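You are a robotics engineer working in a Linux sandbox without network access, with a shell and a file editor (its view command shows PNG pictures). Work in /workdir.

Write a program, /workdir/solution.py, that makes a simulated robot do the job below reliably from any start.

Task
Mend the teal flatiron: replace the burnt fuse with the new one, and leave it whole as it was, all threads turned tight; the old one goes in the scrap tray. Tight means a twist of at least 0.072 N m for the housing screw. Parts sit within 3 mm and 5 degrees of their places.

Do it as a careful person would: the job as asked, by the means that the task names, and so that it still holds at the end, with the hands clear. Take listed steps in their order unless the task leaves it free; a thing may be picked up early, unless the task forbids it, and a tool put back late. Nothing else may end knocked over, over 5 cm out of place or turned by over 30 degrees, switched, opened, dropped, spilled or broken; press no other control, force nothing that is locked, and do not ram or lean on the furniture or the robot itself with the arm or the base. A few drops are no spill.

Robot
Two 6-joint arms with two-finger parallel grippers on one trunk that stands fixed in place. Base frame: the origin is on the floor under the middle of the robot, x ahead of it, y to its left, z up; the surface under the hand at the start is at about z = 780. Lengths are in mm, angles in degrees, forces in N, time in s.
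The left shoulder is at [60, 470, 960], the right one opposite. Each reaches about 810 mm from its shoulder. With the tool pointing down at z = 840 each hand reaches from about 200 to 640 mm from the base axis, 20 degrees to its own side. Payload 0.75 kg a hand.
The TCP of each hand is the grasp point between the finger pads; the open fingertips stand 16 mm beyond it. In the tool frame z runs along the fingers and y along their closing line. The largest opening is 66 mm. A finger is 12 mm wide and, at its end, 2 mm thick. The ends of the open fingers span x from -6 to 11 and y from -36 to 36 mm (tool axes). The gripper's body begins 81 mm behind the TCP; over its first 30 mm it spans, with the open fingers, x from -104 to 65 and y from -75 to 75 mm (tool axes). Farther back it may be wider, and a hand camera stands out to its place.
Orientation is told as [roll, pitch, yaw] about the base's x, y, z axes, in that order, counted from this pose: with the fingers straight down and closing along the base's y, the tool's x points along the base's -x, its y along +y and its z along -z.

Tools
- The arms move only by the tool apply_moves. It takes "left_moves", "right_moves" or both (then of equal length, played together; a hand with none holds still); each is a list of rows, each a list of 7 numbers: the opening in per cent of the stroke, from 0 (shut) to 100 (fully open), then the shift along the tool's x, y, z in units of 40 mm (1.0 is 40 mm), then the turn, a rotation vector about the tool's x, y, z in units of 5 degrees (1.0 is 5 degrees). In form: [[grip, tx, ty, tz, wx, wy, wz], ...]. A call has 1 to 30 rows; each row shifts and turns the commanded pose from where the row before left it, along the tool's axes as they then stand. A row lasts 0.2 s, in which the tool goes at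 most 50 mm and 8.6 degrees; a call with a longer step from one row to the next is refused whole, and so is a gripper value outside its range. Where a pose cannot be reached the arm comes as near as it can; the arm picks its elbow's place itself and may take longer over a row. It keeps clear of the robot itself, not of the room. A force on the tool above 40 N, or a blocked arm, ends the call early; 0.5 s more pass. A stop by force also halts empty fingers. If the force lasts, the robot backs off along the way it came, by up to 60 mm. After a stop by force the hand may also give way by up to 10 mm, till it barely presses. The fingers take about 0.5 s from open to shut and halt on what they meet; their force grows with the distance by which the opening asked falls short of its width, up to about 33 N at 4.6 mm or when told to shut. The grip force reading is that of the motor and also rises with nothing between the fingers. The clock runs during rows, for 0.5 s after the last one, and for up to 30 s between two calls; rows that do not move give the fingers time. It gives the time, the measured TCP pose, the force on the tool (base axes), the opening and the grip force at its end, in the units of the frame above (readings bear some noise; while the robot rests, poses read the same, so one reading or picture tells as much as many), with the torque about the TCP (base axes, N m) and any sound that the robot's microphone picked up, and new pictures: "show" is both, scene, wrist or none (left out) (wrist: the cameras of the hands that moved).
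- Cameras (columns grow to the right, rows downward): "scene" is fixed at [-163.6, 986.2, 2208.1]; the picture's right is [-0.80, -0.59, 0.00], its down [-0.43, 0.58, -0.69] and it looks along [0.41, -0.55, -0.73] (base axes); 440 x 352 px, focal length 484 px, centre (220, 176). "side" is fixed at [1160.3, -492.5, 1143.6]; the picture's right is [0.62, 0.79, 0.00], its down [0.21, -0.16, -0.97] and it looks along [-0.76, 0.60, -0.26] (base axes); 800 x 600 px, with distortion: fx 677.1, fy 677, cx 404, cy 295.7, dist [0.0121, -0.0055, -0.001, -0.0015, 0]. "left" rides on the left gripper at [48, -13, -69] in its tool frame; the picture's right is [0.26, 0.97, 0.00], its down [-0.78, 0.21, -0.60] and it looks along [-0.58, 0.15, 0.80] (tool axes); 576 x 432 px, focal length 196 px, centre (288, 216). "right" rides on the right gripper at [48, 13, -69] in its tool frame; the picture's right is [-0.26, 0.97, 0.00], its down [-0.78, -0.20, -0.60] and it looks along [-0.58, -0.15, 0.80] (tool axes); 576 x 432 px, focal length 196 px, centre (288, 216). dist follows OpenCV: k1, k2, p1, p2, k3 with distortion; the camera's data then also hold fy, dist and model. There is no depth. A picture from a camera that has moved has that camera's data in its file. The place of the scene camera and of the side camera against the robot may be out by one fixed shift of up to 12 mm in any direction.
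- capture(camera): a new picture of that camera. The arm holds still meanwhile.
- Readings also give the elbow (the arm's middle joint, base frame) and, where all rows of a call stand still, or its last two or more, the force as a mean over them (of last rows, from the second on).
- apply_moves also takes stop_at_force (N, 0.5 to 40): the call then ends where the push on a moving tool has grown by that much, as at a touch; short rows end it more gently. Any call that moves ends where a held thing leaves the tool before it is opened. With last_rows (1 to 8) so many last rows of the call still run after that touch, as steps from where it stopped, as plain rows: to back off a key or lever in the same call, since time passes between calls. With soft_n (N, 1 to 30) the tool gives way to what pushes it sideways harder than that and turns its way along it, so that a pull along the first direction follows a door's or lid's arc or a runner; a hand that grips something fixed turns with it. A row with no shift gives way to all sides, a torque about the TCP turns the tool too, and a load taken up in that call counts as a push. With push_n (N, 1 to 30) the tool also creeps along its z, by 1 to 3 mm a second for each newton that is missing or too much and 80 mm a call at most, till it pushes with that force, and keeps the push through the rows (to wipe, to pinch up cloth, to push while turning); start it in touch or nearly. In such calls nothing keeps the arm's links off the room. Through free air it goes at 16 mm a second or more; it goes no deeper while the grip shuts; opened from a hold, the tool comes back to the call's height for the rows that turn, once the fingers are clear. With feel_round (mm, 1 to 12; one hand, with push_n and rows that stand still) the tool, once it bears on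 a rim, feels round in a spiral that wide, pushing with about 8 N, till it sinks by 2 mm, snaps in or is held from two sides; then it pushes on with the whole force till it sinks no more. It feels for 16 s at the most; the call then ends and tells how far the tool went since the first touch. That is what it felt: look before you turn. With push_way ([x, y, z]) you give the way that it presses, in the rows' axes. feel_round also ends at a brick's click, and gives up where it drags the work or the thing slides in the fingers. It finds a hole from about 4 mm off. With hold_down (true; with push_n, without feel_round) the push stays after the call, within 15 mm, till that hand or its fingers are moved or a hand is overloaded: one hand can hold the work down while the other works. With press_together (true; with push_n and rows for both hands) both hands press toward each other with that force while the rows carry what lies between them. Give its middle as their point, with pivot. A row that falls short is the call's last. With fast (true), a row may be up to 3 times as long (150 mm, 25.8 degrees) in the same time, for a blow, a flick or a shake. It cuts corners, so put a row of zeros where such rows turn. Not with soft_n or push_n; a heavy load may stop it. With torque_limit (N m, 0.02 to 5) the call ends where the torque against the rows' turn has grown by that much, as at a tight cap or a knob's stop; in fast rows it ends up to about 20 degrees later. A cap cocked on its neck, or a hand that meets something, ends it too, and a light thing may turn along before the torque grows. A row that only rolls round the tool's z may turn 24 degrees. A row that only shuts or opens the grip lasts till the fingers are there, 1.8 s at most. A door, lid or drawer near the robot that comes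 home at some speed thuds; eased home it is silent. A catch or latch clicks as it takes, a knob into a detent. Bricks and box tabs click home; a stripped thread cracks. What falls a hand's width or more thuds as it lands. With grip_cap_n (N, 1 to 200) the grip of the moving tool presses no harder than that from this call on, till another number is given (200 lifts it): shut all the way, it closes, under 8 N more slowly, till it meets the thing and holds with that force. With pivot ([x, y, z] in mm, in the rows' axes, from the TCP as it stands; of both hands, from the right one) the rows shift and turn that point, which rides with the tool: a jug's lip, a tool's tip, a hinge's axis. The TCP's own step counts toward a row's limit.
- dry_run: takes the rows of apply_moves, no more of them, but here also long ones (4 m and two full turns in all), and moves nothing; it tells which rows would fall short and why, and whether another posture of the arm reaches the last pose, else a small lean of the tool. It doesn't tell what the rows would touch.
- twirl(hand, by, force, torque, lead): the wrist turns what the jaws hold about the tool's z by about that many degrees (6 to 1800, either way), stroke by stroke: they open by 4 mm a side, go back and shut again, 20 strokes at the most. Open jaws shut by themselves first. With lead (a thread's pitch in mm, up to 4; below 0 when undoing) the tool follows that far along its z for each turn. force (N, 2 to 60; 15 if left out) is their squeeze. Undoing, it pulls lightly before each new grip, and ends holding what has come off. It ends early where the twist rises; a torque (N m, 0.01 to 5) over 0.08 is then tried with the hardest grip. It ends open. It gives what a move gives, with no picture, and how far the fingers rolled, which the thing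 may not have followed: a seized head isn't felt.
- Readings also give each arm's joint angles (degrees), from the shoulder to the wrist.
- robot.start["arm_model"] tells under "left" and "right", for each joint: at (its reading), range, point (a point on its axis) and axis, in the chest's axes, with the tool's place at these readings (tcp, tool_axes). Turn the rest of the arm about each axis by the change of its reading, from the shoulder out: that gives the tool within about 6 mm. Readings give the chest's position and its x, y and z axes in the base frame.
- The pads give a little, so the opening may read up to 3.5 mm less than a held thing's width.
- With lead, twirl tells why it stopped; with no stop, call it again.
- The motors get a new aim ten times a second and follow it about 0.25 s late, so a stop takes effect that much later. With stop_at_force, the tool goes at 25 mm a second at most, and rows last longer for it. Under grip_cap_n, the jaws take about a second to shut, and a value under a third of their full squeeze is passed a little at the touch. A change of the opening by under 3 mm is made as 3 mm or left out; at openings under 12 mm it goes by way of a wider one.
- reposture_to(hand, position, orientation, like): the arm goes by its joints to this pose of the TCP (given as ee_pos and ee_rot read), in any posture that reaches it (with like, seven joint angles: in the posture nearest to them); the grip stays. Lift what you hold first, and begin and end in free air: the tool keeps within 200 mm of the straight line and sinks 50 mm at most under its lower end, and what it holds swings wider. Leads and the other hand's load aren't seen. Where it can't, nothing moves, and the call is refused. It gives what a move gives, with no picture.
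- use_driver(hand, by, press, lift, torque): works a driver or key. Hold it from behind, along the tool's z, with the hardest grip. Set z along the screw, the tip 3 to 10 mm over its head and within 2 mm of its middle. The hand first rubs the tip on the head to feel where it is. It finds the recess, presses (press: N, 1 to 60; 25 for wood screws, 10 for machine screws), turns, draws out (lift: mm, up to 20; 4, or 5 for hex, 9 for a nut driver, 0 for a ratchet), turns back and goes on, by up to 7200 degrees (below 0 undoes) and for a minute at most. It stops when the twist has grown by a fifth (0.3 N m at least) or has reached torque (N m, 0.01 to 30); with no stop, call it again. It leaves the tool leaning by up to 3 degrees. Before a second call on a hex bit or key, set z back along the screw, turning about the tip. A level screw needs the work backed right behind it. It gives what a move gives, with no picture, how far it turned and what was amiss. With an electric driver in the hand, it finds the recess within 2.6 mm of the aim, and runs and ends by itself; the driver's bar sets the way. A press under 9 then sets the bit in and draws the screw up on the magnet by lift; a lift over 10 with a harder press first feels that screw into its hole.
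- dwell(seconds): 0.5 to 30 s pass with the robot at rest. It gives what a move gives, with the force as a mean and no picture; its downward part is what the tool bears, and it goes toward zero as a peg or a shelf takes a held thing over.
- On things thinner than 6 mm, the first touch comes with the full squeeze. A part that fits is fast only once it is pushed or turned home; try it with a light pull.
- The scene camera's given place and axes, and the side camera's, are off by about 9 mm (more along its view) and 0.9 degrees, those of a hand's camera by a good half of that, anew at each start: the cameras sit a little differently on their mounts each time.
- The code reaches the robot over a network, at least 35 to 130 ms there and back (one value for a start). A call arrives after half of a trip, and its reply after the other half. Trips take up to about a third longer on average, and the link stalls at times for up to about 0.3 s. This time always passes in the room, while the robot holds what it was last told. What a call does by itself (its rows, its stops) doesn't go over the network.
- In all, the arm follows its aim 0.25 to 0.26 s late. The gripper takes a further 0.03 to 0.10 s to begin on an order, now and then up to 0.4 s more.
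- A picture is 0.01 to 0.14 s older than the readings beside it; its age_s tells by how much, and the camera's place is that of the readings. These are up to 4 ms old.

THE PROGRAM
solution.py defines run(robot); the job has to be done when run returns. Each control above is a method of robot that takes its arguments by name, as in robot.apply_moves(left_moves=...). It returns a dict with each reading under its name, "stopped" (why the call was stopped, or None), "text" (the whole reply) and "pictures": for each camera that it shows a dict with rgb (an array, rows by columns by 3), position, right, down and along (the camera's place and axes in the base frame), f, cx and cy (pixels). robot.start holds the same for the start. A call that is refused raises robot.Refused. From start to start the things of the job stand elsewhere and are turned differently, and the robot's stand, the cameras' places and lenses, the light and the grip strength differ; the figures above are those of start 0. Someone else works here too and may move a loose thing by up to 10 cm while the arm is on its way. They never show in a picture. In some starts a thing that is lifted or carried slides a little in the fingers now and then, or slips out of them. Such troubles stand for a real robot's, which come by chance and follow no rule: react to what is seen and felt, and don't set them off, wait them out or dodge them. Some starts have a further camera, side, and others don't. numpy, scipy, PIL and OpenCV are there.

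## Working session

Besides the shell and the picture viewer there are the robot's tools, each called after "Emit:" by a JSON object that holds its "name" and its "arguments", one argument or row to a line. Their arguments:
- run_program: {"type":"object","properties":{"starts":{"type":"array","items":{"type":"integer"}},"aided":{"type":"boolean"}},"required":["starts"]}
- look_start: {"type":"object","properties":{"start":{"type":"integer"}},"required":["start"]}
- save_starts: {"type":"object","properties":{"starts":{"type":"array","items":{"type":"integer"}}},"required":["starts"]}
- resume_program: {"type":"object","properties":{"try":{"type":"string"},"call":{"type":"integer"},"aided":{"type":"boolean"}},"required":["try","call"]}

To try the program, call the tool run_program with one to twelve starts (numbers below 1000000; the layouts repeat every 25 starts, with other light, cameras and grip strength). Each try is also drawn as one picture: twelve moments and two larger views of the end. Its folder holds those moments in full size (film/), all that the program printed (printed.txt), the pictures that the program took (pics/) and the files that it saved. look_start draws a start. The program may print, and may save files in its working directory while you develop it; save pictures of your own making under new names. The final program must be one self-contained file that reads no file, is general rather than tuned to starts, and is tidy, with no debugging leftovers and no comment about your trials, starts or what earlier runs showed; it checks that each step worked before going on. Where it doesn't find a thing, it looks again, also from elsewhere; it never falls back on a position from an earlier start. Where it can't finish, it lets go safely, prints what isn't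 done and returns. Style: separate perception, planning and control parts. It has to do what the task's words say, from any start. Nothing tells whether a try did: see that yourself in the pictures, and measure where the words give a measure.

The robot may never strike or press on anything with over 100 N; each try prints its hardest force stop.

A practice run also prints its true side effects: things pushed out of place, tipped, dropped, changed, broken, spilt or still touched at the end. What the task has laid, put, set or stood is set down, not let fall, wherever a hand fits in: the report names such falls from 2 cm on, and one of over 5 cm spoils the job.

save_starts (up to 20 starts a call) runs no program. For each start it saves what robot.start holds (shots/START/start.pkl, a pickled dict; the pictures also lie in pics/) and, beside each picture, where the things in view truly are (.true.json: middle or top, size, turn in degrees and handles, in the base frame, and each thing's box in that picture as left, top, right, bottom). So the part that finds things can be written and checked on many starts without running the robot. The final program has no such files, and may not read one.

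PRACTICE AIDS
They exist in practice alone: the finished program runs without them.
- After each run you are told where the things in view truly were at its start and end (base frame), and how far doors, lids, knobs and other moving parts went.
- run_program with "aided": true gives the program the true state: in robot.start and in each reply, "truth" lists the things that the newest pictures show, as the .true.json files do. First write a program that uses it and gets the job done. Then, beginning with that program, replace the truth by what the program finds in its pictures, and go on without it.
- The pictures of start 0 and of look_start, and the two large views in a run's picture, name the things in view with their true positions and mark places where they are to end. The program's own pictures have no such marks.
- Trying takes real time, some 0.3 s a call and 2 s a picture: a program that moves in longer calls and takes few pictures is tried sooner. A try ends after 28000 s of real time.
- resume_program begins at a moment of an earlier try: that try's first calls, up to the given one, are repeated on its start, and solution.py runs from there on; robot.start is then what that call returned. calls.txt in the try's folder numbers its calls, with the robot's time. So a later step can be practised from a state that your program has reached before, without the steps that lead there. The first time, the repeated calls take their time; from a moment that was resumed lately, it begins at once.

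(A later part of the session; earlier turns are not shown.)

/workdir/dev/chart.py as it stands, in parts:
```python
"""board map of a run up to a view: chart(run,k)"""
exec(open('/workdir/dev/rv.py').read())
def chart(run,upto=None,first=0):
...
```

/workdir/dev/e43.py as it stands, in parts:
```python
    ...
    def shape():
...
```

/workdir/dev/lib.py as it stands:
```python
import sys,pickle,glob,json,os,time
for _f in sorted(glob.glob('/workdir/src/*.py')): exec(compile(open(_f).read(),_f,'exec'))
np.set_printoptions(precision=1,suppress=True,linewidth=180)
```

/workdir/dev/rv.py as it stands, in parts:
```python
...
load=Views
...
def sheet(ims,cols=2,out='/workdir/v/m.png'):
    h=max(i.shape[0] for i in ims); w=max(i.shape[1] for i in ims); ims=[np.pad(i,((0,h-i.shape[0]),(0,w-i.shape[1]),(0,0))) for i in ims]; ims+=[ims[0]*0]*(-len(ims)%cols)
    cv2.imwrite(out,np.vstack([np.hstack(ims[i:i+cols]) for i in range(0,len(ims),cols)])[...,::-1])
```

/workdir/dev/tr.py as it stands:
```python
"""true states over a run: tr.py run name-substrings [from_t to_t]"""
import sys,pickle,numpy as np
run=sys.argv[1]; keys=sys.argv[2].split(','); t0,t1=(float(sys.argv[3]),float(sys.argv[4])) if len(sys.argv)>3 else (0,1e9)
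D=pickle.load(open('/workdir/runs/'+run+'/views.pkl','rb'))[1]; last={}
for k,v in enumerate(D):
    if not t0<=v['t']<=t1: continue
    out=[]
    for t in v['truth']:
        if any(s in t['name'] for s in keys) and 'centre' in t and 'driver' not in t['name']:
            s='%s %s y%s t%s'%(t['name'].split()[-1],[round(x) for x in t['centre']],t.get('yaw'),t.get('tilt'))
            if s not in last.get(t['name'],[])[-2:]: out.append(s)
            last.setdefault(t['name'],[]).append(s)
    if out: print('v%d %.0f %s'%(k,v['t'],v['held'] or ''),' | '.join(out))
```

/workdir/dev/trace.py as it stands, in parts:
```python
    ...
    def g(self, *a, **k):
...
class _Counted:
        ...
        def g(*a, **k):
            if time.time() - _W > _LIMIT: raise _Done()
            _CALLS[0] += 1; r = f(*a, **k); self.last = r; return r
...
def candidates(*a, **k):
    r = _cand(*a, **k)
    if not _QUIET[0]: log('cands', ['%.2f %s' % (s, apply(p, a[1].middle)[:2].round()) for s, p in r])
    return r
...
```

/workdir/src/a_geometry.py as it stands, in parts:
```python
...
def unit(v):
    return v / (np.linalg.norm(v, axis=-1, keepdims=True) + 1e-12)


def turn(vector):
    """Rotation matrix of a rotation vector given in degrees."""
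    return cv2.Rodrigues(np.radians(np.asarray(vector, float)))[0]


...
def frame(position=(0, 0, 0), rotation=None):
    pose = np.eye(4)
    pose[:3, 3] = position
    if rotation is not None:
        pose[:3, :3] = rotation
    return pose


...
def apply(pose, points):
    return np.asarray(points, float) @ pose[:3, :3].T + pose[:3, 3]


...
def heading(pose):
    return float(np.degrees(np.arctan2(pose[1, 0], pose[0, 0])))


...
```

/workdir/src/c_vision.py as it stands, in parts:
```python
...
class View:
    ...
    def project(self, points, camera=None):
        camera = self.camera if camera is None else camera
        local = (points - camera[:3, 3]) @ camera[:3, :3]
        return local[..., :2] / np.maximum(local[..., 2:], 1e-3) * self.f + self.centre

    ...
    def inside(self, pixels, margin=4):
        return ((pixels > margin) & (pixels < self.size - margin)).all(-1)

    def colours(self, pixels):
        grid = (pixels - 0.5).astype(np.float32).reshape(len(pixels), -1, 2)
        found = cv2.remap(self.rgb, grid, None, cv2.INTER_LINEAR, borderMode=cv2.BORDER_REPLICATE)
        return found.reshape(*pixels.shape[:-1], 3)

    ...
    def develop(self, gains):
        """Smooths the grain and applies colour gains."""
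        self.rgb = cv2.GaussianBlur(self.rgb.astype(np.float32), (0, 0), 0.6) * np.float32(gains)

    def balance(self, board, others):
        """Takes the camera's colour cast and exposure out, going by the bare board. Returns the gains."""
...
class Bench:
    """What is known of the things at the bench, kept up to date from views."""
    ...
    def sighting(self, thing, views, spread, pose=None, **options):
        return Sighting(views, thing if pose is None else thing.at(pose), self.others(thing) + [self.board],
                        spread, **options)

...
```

View /workdir/v/m.png

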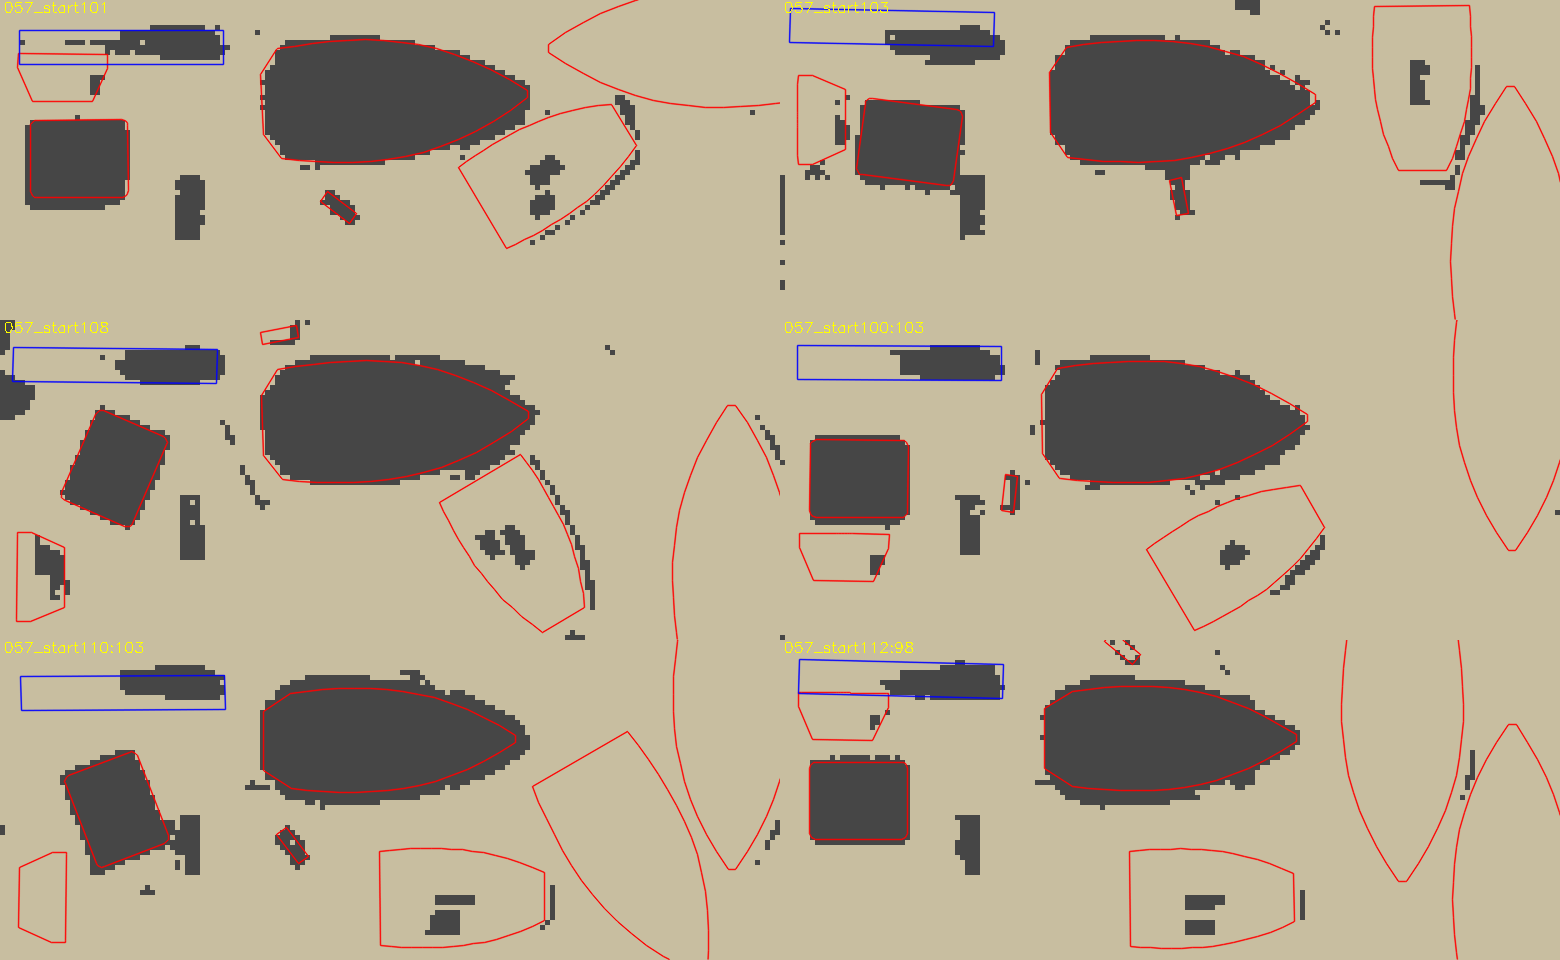

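```bash
cd /workdir; cat > /tmp/a.py <<'E'
exec(open('/workdir/dev/rv.py').read())
ims=[]
for run in ('101','103','108','110','112','117'):
    V=load('057_start'+run); best=[]
    for k in range(4,34):
        v=V[k]; p=apply(v.bench.board.pose,(-330,55,0)); u=v.project(p); r=unit(p-v.eye)
        if v.d['values'].any() and v.inside(u,15): best.append((np.linalg.norm(p-v.eye)/-r[2],k))
    print(run,[(k,round(c)) for c,k in sorted(best)])
    for _,k in sorted(best)[:3]:
        v=V[k]; g=np.stack(np.meshgrid(np.arange(-410,-150,.5),np.arange(105,-25,-.5),[0]),-1)[:,:,0]
        im=np.clip(v.colours(v.project(apply(v.bench.board.pose,g.reshape(-1,3))).reshape(*g.shape[:2],2)),0,255).astype(np.uint8).copy(); cv2.putText(im,v.name,(3,12),0,.5,(255,255,0),1); ims.append(im)
sheet(ims,3)
E
python3 /tmp/a.py
```

```text
101 [(27, 196), (26, 200), (22, 349), (20, 387), (18, 388), (25, 403), (13, 416), (24, 426), (15, 923), (14, 935), (4, 982), (6, 1071), (29, 1204), (30, 1357), (5, 1670)]
103 [(24, 168), (22, 170), (25, 182), (21, 183), (33, 290), (32, 291), (23, 351), (28, 360), (14, 366), (30, 418), (15, 419), (31, 427), (17, 678), (16, 685), (29, 705), (6, 1027), (4, 1351), (5, 1621)]
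108 [(19, 283), (13, 410), (12, 412), (14, 545), (21, 841), (6, 1042), (29, 1240), (30, 1398), (5, 1595)]
110 [(19, 282), (18, 387), (13, 389), (20, 389), (25, 424), (24, 440), (26, 541), (27, 548), (21, 587), (14, 635), (15, 854), (6, 1059), (29, 1220), (30, 1372), (4, 1401), (5, 1686)]
112 [(22, 164), (21, 171), (30, 199), (29, 200), (19, 271), (25, 350), (15, 389), (14, 390), (20, 396), (18, 397), (27, 426), (9, 616), (17, 626), (16, 627), (26, 936), (24, 1100), (32, 1214), (33, 1359), (7, 1382), (8, 1711)]
117 [(22, 362), (14, 381), (15, 392), (17, 641), (16, 647), (9, 876), (29, 1218), (30, 1365), (7, 1379), (6, 1381), (8, 1707)]
```

View /workdir/v/m.png

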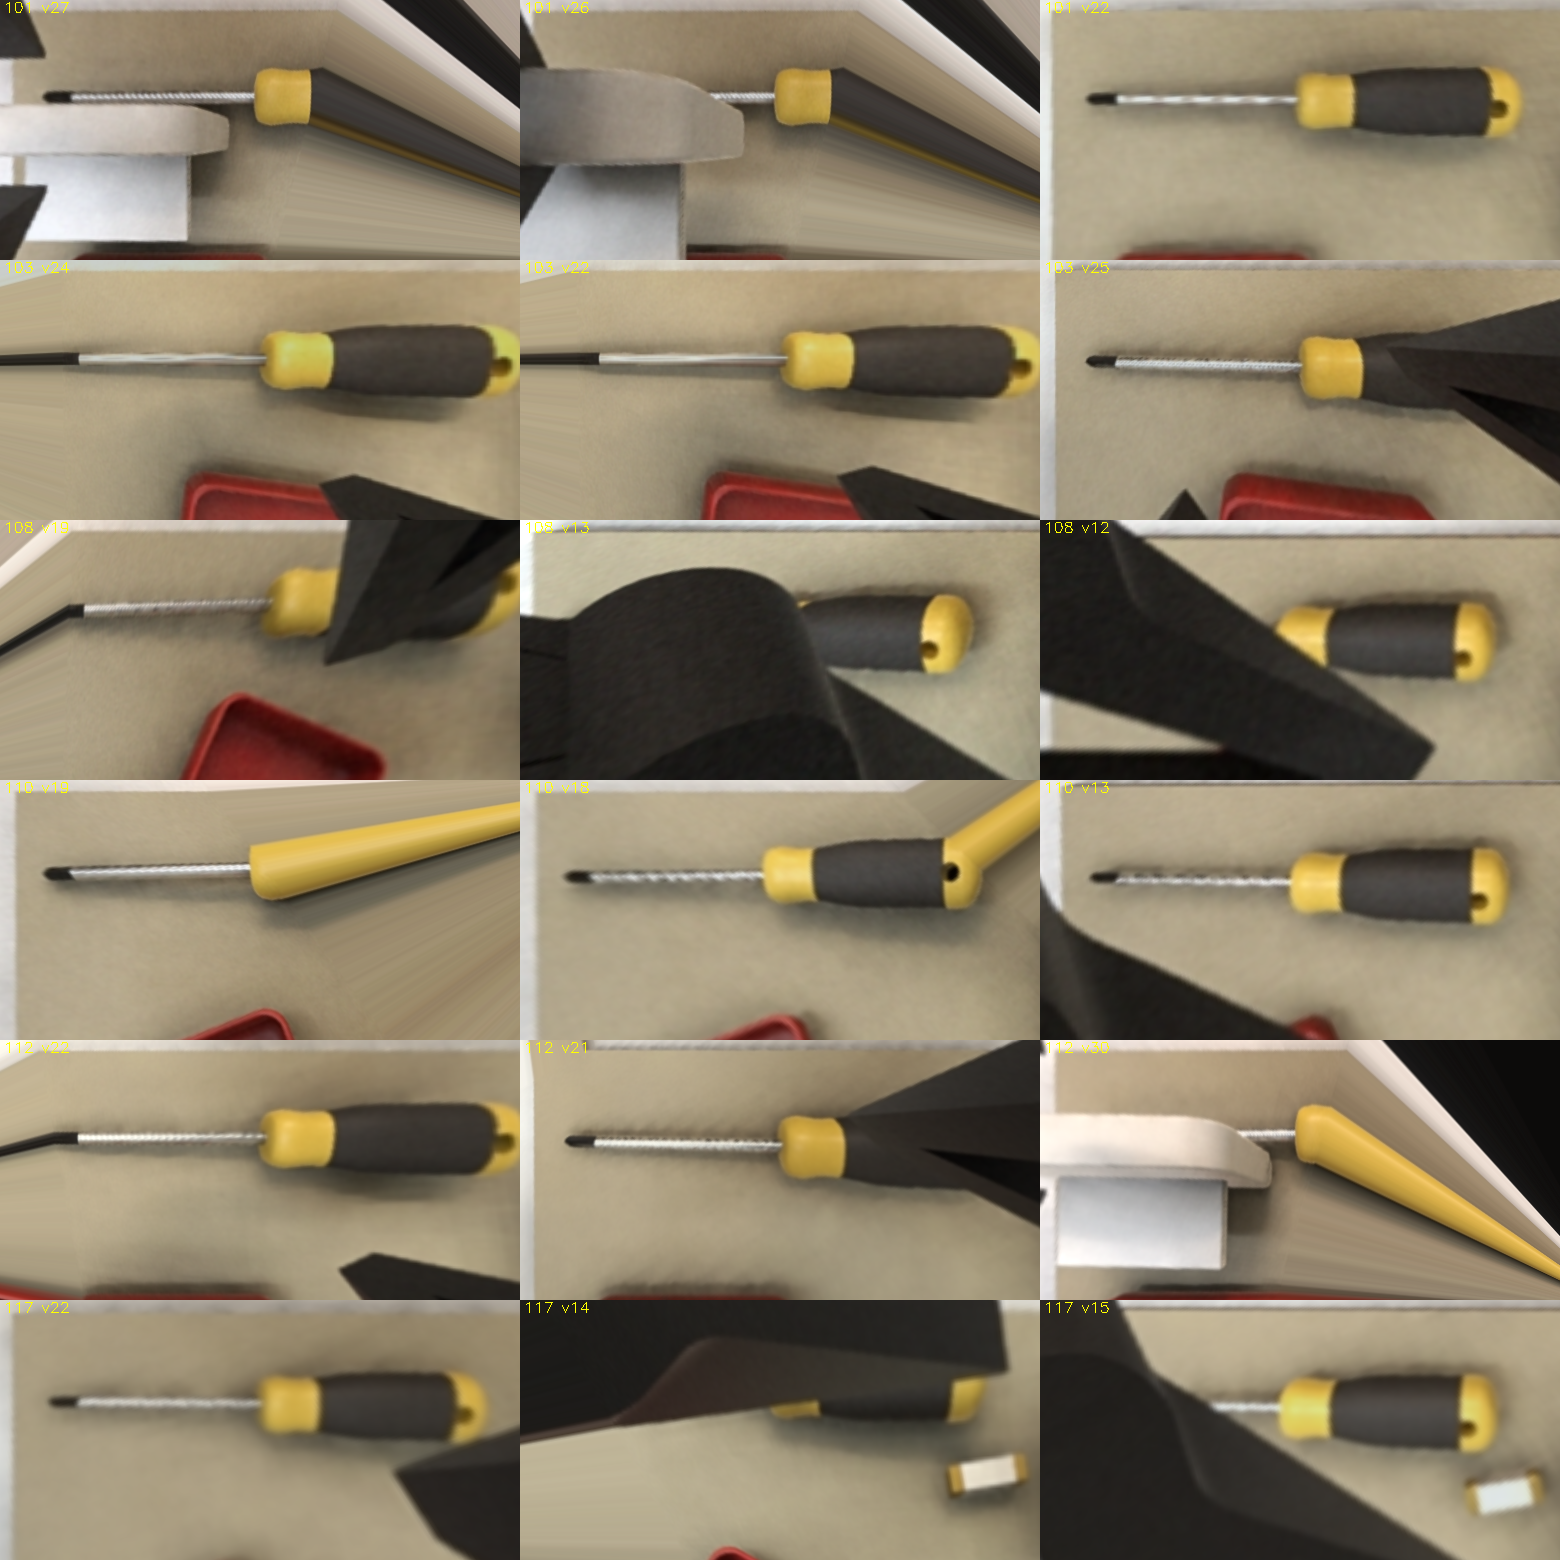

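```bash
cd /workdir; cat runs/057_start102/log.txt | grep -v TEXT | cut -c1-170 | head -40; cat > /tmp/a.py <<'E'
exec(open('/workdir/dev/rv.py').read())
V=load('057_start102')
sheet([cv2.resize(V[k].raw,None,fx=.8,fy=.8) for k in range(min(6,len(V)))],3)
E
python3 /tmp/a.py
```

```text
   0.0    0 cwd /workdir/runs/057_start102 102
   0.0    0 == find the iron, the new fuse and the scrap tray wall 0
   7.7    4 <travel right [ 310.3 -493.5 1079.9] e[ 0.3 -0.  -0.1 -0.  -0.3  0. ] F[0.3 0.  0.4] tz 0.010 gap 66.0 
  10.2    6 VIEW 0 left screw [355, 64, 850] y90.0 t0| needle [355, 37, 841] y90.0 t0| soleplate [355, -32, 822] y90.0 t0
  10.2    6 seek iron False
  17.8    8 <travel left [ 309.2  492.8 1080.1] e[-0.8 -0.7  0.1 -0.1  0.  -0.1] F[ 1.  -0.4 -0.6] tz -0.010 gap 66.0 
  21.1   10 VIEW 1 right 
  21.1   10 seek iron False
  29.7   12 <travel right [ 311.4 -493.2 1080.3] e[ 1.4  0.3  0.3 -0.1 -0.1 -0.1] F[ 0.4  0.  -0.5] tz -0.010 gap 66.0 
  31.7   14 VIEW 2 left 
  31.7   14 seek iron False
  37.3   16 <travel left [ 309.8  492.  1079.2] e[-0.2 -1.5 -0.8  0.1 -0.1 -0. ] F[ 0.3 -0.6 -0.2] tz -0.040 gap 66.0 
  39.4   18 VIEW 3 right 
  39.4   18 seek iron False
  45.7   20 <travel right [ 309.3 -492.6 1080.4] e[-0.7  0.9  0.4  0.2 -0.1  0.2] F[0.5 0.3 0.3] tz 0.020 gap 66.0 
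  49.0   22 VIEW 4 left 
  49.0   22 seek iron False
  55.7   24 <travel left [ 309.1  495.5 1079.8] e[-0.9  2.  -0.2  0.1  0.1 -0. ] F[ 1.  -0.2  0.9] tz -0.000 gap 66.0 
  58.9   26 VIEW 5 right 
  58.9   26 seek iron False
  66.7   28 <travel right [ 309.7 -493.3 1079.4] e[-0.3  0.2 -0.6  0.1 -0.3  0.2] F[ 0.9  1.2 -0.6] tz 0.030 gap 66.0 
  70.4   30 VIEW 6 left 
  70.4   30 seek iron True [351.6 -41.2 862.9] y88.7
  73.7   32 VIEW 7 left 
  73.7   32 seek iron False
  73.7   32 ** Stuck the iron is nowhere to be seen
  81.7   34 <travel left [ 309.2  493.6 1080.9] e[-0.8  0.1  0.9  0.2 -0.1 -0. ] F[ 0.3 -0.1 -0.3] tz -0.020 gap 66.0 
  81.7   34 == end wall 92
```

View /workdir/v/m.png

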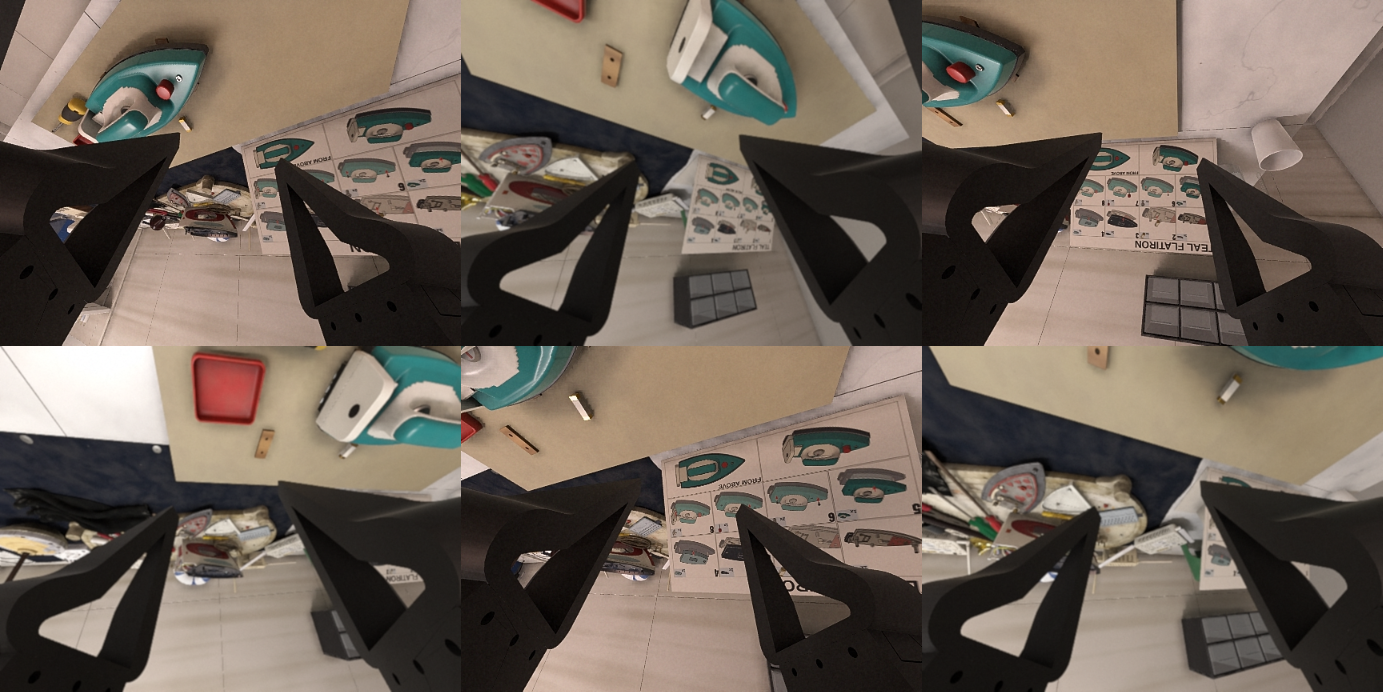

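```bash
cd /workdir; cat > /tmp/a.py <<'E'
exec(open('/workdir/dev/rv.py').read())
np.set_printoptions(precision=2,suppress=True)
V=load('057_start102')
for k in (0,1,2,3,6,7):
  for bal in (0,1):
    v=V[k]; B=v.bench; v.rgb=v.raw; v.develop(np.ones(3)); g=None
    if bal:
        B.board.pose=frame((430,0,790),turn([0,0,90])); g=v.balance(B.board,[])
    out=[]
    for score,pose in candidates([v],B.iron,B.board,[],220,range(0,360,12)):
        pose=B.sighting(B.iron,[v],np.multiply(Bench.UNSURE,(2,2,1,1,1,3)),pose).pose
        s=B.sighting(B.iron,[v],Bench.UNSURE,pose,reaches=(4,2,2))
        out.append('%.2f q%.2f n%d %s y%.0f'%(score,s.quality,s.count,s.pose[:3,3].round(),heading(s.pose)))
    print(k,g,out[:2])
print(B.iron.fewest_edges)
E
python3 /tmp/a.py
```

```text
0 None ['0.24 q0.45 n231 [354. -40. 804.] y87', '0.23 q0.22 n353 [387. -67. 784.] y-2']
0 [1.04 1.15 1.18] ['0.33 q0.44 n241 [352. -47. 793.] y95', '0.29 q0.24 n267 [358. -96. 801.] y-82']
1 None ['0.35 q0.39 n250 [363. -31. 793.] y87', '0.29 q0.08 n275 [425. -60. 769.] y51']
1 [1.01 1.04 1.02] ['0.36 q0.36 n260 [364. -28. 792.] y87', '0.29 q0.13 n265 [400. -35. 792.] y53']
2 None ['0.21 q0.18 n155 [314.  84. 793.] y-60', '0.20 q0.17 n208 [611. 383. 798.] y-11']
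2 [0.99 1.09 1.12] ['0.24 q0.27 n173 [662. 281. 797.] y3', '0.23 q0.12 n186 [333.  70. 787.] y-73']
3 None ['0.29 q0.18 n245 [369. -62. 785.] y84', '0.27 q0.23 n266 [ 352. -125.  802.] y-93']
3 [0.96 1.02 0.98] ['0.29 q0.13 n272 [367. -69. 788.] y83', '0.27 q0.20 n242 [ 349. -123.  801.] y-95']
6 None ['0.26 q0.75 n275 [352. -36. 796.] y89', '0.23 q0.20 n190 [ 406. -143.  803.] y-44']
6 [1.02 1.13 1.16] ['0.31 q0.86 n275 [352. -35. 796.] y89', '0.31 q0.20 n230 [ 389. -144.  785.] y-59']
7 None ['0.30 q0.36 n319 [360. -48. 787.] y86', '0.23 q0.29 n233 [ 355. -146.  806.] y-82']
7 [1.04 1.14 1.16] ['0.36 q0.76 n328 [353. -33. 795.] y89', '0.31 q0.34 n244 [ 373. -154.  780.] y-79']
128.588221986329
```

```bash
cd /workdir; cat > /tmp/a.py <<'E'
exec(open('/workdir/dev/rv.py').read())
np.set_printoptions(precision=2,suppress=True)
import time
runs=sorted(glob.glob('/workdir/runs/05[457]_start*'))
res=[]
for r in runs:
  V=load(r)
  for k in ((0,1,6,7) if r.endswith('102') else (0,1)):
    v=V[k]; B=v.bench; v.rgb=v.raw; v.develop(np.ones(3))
    B.board.pose=frame((430,0,790),turn([0,0,90])); g=v.balance(B.board,[])
    out=[]
    C=candidates([v],B.iron,B.board,[],220 if k in(0,6) or r.endswith('102') else 70,range(0,360,12))
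    for name,spread,reaches in (('a',(16,16,10,4,4,18),(8,5,3,2)),('b',(16,16,16,4,4,10),(16,12,9,7,5,3,2)),('c',(16,16,16,4,4,10),(12,12,8,8,8,5,5,3,2)),('d',(16,16,16,5,5,10),(22,16,12,10,8,6,5,4,3,2))):
      qs=[]
      for score,pose in C[:3]:
        pose=B.sighting(B.iron,[v],spread,pose,reaches=reaches).pose
        s=B.sighting(B.iron,[v],Bench.UNSURE,pose,reaches=(4,2,2)); qs.append(s.quality)
      out.append('%s %.2f/%.2f'%(name,qs[0],max(qs[1:]+[0])))
    print(r[-12:],k,'%.2f'%C[0][0],' '.join(out),flush=True)
E
timeout 550 python3 /tmp/a.py
```

```text
/054_start25 0 0.35 a 0.80/0.38 b 0.80/0.31 c 0.79/0.39 d 0.79/0.38
/054_start25 1 0.38 a 0.74/0.32 b 0.74/0.42 c 0.74/0.40 d 0.74/0.34
/054_start26 0 0.31 a 0.58/0.30 b 0.71/0.27 c 0.71/0.28 d 0.71/0.27
/054_start26 1 0.41 a 0.70/0.29 b 0.70/0.28 c 0.70/0.28 d 0.70/0.40
/054_start30 0 0.36 a 0.70/0.22 b 0.68/0.22 c 0.69/0.26 d 0.89/0.26
/054_start30 1 0.41 a 0.77/0.38 b 0.77/0.38 c 0.77/0.39 d 0.77/0.41
/054_start33 0 0.37 a 0.86/0.26 b 0.86/0.40 c 0.86/0.39 d 0.86/0.42
/054_start33 1 0.22 a 0.15/0.19 b 0.19/0.14 c 0.19/0.15 d 0.18/0.15
/054_start37 0 0.38 a 0.75/0.46 b 0.75/0.48 c 0.75/0.48 d 0.74/0.45
/054_start37 1 0.23 a 0.19/0.16 b 0.20/0.18 c 0.19/0.18 d 0.24/0.19
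/054_start42 0 0.34 a 0.77/0.25 b 0.76/0.30 c 0.77/0.39 d 0.76/0.24
/054_start42 1 0.39 a 0.75/0.28 b 0.75/0.31 c 0.75/0.28 d 0.75/0.31
/055_start50 0 0.36 a 0.79/0.33 b 0.79/0.36 c 0.79/0.36 d 0.79/0.40
/055_start50 1 0.37 a 0.75/0.28 b 0.74/0.38 c 0.75/0.35 d 0.75/0.39
/055_start51 0 0.35 a 0.81/0.30 b 0.80/0.25 c 0.80/0.25 d 0.80/0.30
/055_start51 1 0.33 a 0.82/0.28 b 0.82/0.27 c 0.82/0.27 d 0.82/0.26
/055_start52 0 0.32 a 0.41/0.28 b 0.54/0.41 c 0.51/0.37 d 0.52/0.34
/055_start52 1 0.35 a 0.93/0.30 b 0.93/0.31 c 0.93/0.32 d 0.93/0.30
/055_start53 0 0.40 a 0.81/0.37 b 0.81/0.34 c 0.81/0.34 d 0.81/0.34
/055_start53 1 0.38 a 0.76/0.27 b 0.76/0.28 c 0.76/0.24 d 0.76/0.27
/055_start54 0 0.39 a 0.79/0.31 b 0.80/0.33 c 0.80/0.30 d 0.80/0.32
/055_start54 1 0.38 a 0.74/0.28 b 0.74/0.31 c 0.74/0.33 d 0.73/0.26
/055_start55 0 0.33 a 0.86/0.21 b 0.86/0.28 c 0.86/0.27 d 0.85/0.29
/055_start55 1 0.38 a 0.77/0.25 b 0.77/0.36 c 0.77/0.39 d 0.77/0.38
/055_start58 0 0.37 a 0.88/0.26 b 0.88/0.40 c 0.88/0.38 d 0.88/0.44
/055_start58 1 0.39 a 0.77/0.31 b 0.77/0.23 c 0.77/0.27 d 0.77/0.26
/055_start60 0 0.37 a 0.45/0.29 b 0.69/0.29 c 0.65/0.28 d 0.66/0.33
/055_start60 1 0.42 a 0.87/0.37 b 0.86/0.37 c 0.86/0.34 d 0.86/0.36
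/055_start62 0 0.38 a 0.60/0.30 b 0.79/0.32 c 0.79/0.30 d 0.79/0.29
/055_start62 1 0.38 a 0.78/0.33 b 0.77/0.30 c 0.77/0.31 d 0.78/0.30
/055_start66 0 0.37 a 0.66/0.25 b 0.81/0.25 c 0.81/0.25 d 0.80/0.33
/055_start66 1 0.25 a 0.19/0.13 b 0.21/0.15 c 0.23/0.16 d 0.16/0.20
/055_start67 0 0.43 a 0.87/0.38 b 0.87/0.39 c 0.87/0.39 d 0.87/0.40
/055_start67 1 0.42 a 0.82/0.30 b 0.82/0.22 c 0.82/0.27 d 0.82/0.26
/055_start72 0 0.33 a 0.77/0.23 b 0.77/0.22 c 0.77/0.24 d 0.77/0.28
/055_start72 1 0.33 a 0.73/0.27 b 0.73/0.27 c 0.73/0.25 d 0.73/0.30
057_start100 0 0.40 a 0.85/0.35 b 0.85/0.36 c 0.86/0.36 d 0.85/0.26
057_start100 1 0.40 a 0.75/0.31 b 0.75/0.38 c 0.75/0.37 d 0.75/0.40
057_start101 0 0.34 a 0.77/0.35 b 0.77/0.24 c 0.76/0.22 d 0.76/0.28
057_start101 1 0.34 a 0.80/0.24 b 0.80/0.24 c 0.80/0.22 d 0.80/0.24
057_start102 0 0.33 a 0.44/0.24 b 0.51/0.28 c 0.52/0.27 d 0.64/0.23
057_start102 1 0.36 a 0.36/0.28 b 0.90/0.30 c 0.89/0.31 d 0.90/0.35
057_start102 6 0.31 a 0.86/0.38 b 0.85/0.40 c 0.86/0.39 d 0.85/0.43
057_start102 7 0.36 a 0.76/0.34 b 0.75/0.31 c 0.76/0.30 d 0.76/0.32
057_start103 0 0.42 a 0.90/0.41 b 0.90/0.39 c 0.90/0.44 d 0.90/0.38
057_start103 1 0.41 a 0.81/0.33 b 0.80/0.35 c 0.80/0.34 d 0.80/0.37
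057_start104 0 0.40 a 0.79/0.28 b 0.79/0.39 c 0.79/0.35 d 0.79/0.34
057_start104 1 0.38 a 0.74/0.39 b 0.75/0.35 c 0.75/0.35 d 0.74/0.36
057_start105 0 0.37 a 0.70/0.38 b 0.77/0.43 c 0.84/0.51 d 0.88/0.43
057_start105 1 0.41 a 0.81/0.30 b 0.81/0.26 c 0.81/0.31 d 0.81/0.23
057_start108 0 0.36 a 0.85/0.38 b 0.85/0.37 c 0.85/0.38 d 0.85/0.36
057_start108 1 0.37 a 0.78/0.30 b 0.77/0.33 c 0.77/0.33 d 0.77/0.32
057_start110 0 0.35 a 0.71/0.30 b 0.71/0.33 c 0.71/0.34 d 0.71/0.31
057_start110 1 0.39 a 0.76/0.31 b 0.76/0.32 c 0.76/0.34 d 0.76/0.36
057_start112 0 0.39 a 0.81/0.36 b 0.81/0.25 c 0.81/0.31 d 0.81/0.30
057_start112 1 0.41 a 0.82/0.36 b 0.82/0.41 c 0.82/0.42 d 0.83/0.42
057_start116 0 0.37 a 0.39/0.24 b 0.73/0.29 c 0.73/0.30 d 0.73/0.29
057_start116 1 0.25 a 0.17/0.19 b 0.19/0.22 c 0.18/0.19 d 0.20/0.24
057_start117 0 0.37 a 0.78/0.31 b 0.79/0.24 c 0.78/0.28 d 0.79/0.30
057_start117 1 0.40 a 0.80/0.32 b 0.80/0.29 c 0.80/0.28 d 0.80/0.32
057_start122 0 0.37 a 0.83/0.42 b 0.83/0.42 c 0.83/0.42 d 0.83/0.42
057_start122 1 0.36 a 0.71/0.38 b 0.79/0.37 c 0.79/0.38 d 0.79/0.38
```

```bash
cd /workdir; echo 105; awk '$1>860' runs/057_start105/log.txt | grep -vE 'TEXT' | cut -c1-200 | tail -60 | head -44; python3 dev/tr.py 057_start105 'housing screw,soleplate' 790 1100 | grep -v 'iron sol' | cut -c1-130 | tail -12
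```

```text
105
 942.6  553  <strokes [3,-45.00,13.50] [354.6  15.8 866. ]  F[ 3.4 -6.4  9.5] tz 0.089 gap 7.7 
 949.7  554  <strokes [3,-45.00,13.50] [354.7  15.9 866.1]  F[-2.9  5.5 -0.2] tz 0.036 gap 7.7 
 957.8  555  <strokes [3,-45.00,13.50] [354.9  16.2 866.1]  F[ 4.7 -6.2  9.3] tz 0.054 gap 7.7 
 959.2  556  <grip [13.50,1] [355.4  16.7 866.7]  F[-2.6  4.5 -1.8] tz -0.035 gap 13.9 
 959.2  557  VIEW 76 left new fuse [463, -14, 800] y-53.0 t0| screw [358, 23, 854] y-58.0 t0| screw [358, 211, 855] y-174.0 t0| needle [358, 184, 843] y-51.0 t0| heel rest [333, -218, 841] y62.0 t7| s
 959.2  557  sight iron q0.68 n103 d [-0.8 -0.1  0.6  0.1 -0.3  0.2] sd [0.2 0.3 0.3 0.2 0.2 0.2]
 959.2  557  head [ 1.4 -0.1] in tool [ 1.5 -0.6 12.6]
 960.3  558   <sink [-0.43,True] [355.3  16.4 866.2] e[ 1.1  0.1 -0.4  0.2  0.  -0. ] F[ 1.  -0.9 10.1] tz 0.084 gap 13.7 
 960.3  558  <ready [355.3  16.4 866.2] e[ 1.1  0.1 -0.4  0.2  0.  -0. ] F[ 1.  -0.9 10.1] tz 0.084 gap 13.7 
 966.4  559  <strokes [3,-45.00,13.50] [354.8  16.3 866. ]  F[ 2.6 -2.7 14.6] tz 0.070 gap 7.7 
 974.2  560  <strokes [3,-45.00,13.50] [355.2  15.7 866.1]  F[ 4.1 -3.4 14.4] tz 0.080 gap 7.7 
 981.2  561  <strokes [3,-45.00,13.50] [355.1  16.5 865.9]  F[ 3.7 -3.2 14.2] tz 0.062 gap 7.7 
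 988.6  562  <strokes [3,-45.00,13.50] [355.3  16.2 865.9]  F[ 2.4 -2.4 14.5] tz 0.135 gap 7.7 
 991.2  563  <grip [13.50,1] [356.   16.8 866.8]  F[-0.2  0.9  0.7] tz -0.034 gap 13.9 
 991.2  564  VIEW 77 left screw [359, 22, 855] y20.0 t0| screw [358, 211, 855] y-168.0 t0| needle [358, 184, 843] y-50.0 t0| heel rest [333, -219, 841] y62.0 t7
 991.2  564  sight iron q0.71 n107 d [-0.9  0.5  0.4  0.  -0.   0.1] sd [0.2 0.3 0.3 0.2 0.2 0.2]
 991.2  564  head [ 1.4 -0.7] in tool [ 1.5 -0.5 11.9]
 992.6  565   <sink [-0.38,True] [355.7  16.7 866.2] e[ 0.7  0.6 -0.4  0.1 -0.5  0.1] F[ 2.9 -1.7 13.6] tz 0.057 gap 13.4 
 992.6  565  <ready [355.7  16.7 866.2] e[ 0.7  0.6 -0.4  0.1 -0.5  0.1] F[ 2.9 -1.7 13.6] tz 0.057 gap 13.4 
 999.0  566  <strokes [3,-45.00,13.50] [355.3  15.7 866.1]  F[-1.6  7.7  8.6] tz 0.061 gap 7.9 
1006.4  567  <strokes [3,-45.00,13.50] [355.5  15.8 865.9]  F[ 5.5 -4.6 14.9] tz 0.168 gap 7.7 
1013.6  568  <strokes [3,-45.00,13.50] [355.8  15.1 866. ]  F[ 4.2 -1.9 11.7] tz 0.119 gap 7.7 
1021.2  569  <strokes [3,-45.00,13.50] [355.7  15.7 866.1]  F[ 2.4  0.8 11.1] tz 0.125 gap 7.7 
1023.4  570  <grip [13.50,1] [356.6  16.1 866.8]  F[-0.1  0.7  1. ] tz -0.033 gap 13.7 
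1023.4  571  VIEW 78 left new fuse [464, -15, 800] y-53.0 t0| screw [359, 22, 855] y170.0 t0| screw [358, 211, 855] y-165.0 t0| needle [359, 184, 843] y-49.0 t0| heel rest [334, -219, 841] y62.0 t7| s
1023.4  571  sight iron q0.69 n102 d [-0.8  0.   0.3 -0.   0.  -0.2] sd [0.2 0.3 0.3 0.2 0.2 0.2]
1023.4  571  head [ 1.7 -0.7] in tool [ 1.8 -0.5 11. ]
1024.6  572   <sink [-0.60,True] [355.9  15.8 866. ] e[ 0.4  0.4 -0.6 -0.2 -0.5  0.6] F[ 3.2 -4.2 16.1] tz 0.058 gap 13.2 
1024.6  572  <ready [355.9  15.8 866. ] e[ 0.4  0.4 -0.6 -0.2 -0.5  0.6] F[ 3.2 -4.2 16.1] tz 0.058 gap 13.2 
1030.8  573  <strokes [3,-45.00,13.50] [356.4  14.5 866. ]  F[0.9 2.4 8.9] tz 0.134 gap 7.7 
1038.0  574  <strokes [3,-45.00,13.50] [356.3  14.6 865.9]  F[ 0.5  4.8 10.3] tz 0.122 gap 7.7 
1045.7  575  <strokes [3,-45.00,13.50] [356.7  14.5 866. ]  F[ 5.8 -5.6 15.5] tz 0.140 gap 7.7 
1053.2  576  <strokes [3,-45.00,13.50] [356.5  15.1 865.9]  F[ 4.8 -4.5 16.3] tz 0.136 gap 7.7 
1055.0  577  <grip [13.50,1] [357.3  15.6 866.7]  F[-0.2  0.8  1. ] tz 0.002 gap 13.7 
1055.0  578  VIEW 79 left screw [359, 21, 855] y169.0 t0| screw [359, 210, 855] y-163.0 t0| needle [359, 183, 843] y-49.0 t0| heel rest [335, -220, 841] y63.0 t7
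1055.0  578  sight iron q0.70 n102 d [-1.2  0.2  0.4  0.1  0.2  0.1] sd [0.2 0.3 0.3 0.1 0.2 0.2]
1055.0  578  head [ 1.4 -0.7] in tool [ 2.1 -0.8 10.9]
1062.8  585  <settle [355.3  16.2 867.3] e[-0.6  1.3 -4.9  0.6  0.5  0.1] F[-4.3  5.1 -0.8] tz -0.010 gap 13.7 
1064.2  586  <grip [0,3] [355.6  16.4 867.3]  F[ 0.5 -1.3  1.4] tz 0.048 gap 7.9 
1065.8  587  <grip [13.50] [355.4  16.3 867.3]  F[-0.6  0.6 -0. ] tz -0.009 gap 13.9 
1065.8  587 <stands_out (5.5,) True turned 7.23 
1067.1  588 <back_off [349.3  25.5 888.6]  F[ 5.1 -9.6  0.8] tz 0.009 gap 13.9 
1067.1  588 == take the housing off wall 2098
1067.1  588 <parking move(grip(left lean 0 w 29.5 hd -0) -> [368.7 451.2 758.3] y29.9 t0.0) (cpu 5.8)
v68 805  screw [352, 30, 850] y90.0 t0 | screw [357, 219, 855] y177.0 t0 | soleplate [355, 123, 822] y89.0 t0
v70 823  screw [355, 29, 850] y155.0 t0 | screw [356, 218, 855] y178.0 t0 | soleplate [356, 122, 822] y90.0 t0
v71 840  screw [357, 27, 851] y-148.0 t0 | screw [352, 216, 855] y-178.0 t0 | soleplate [355, 120, 822] y92.0 t0
v72 870  screw [357, 25, 852] y-55.0 t0 | screw [353, 214, 855] y-180.0 t0 | soleplate [356, 118, 822] y91.0 t0
v73 884  screw [356, 24, 852] y75.0 t0 | screw [356, 213, 855] y-180.0 t0 | soleplate [356, 117, 822] y90.0 t0
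v74 893  screw [357, 24, 852] y-171.0 t0 | screw [357, 213, 855] y179.0 t0 | soleplate [357, 117, 822] y90.0 t0
v75 924  screw [357, 23, 853] y175.0 t0 | screw [357, 212, 855] y180.0 t0
v76 959  screw [358, 23, 854] y-58.0 t0 | screw [358, 211, 855] y-174.0 t0 | soleplate [358, 116, 822] y90.0 t0
v77 991  screw [359, 22, 855] y20.0 t0 | screw [358, 211, 855] y-168.0 t0
v78 1023  screw [359, 22, 855] y170.0 t0 | screw [358, 211, 855] y-165.0 t0 | soleplate [359, 115, 822] y90.0 t0
v79 1055  screw [359, 21, 855] y169.0 t0 | screw [359, 210, 855] y-163.0 t0
```

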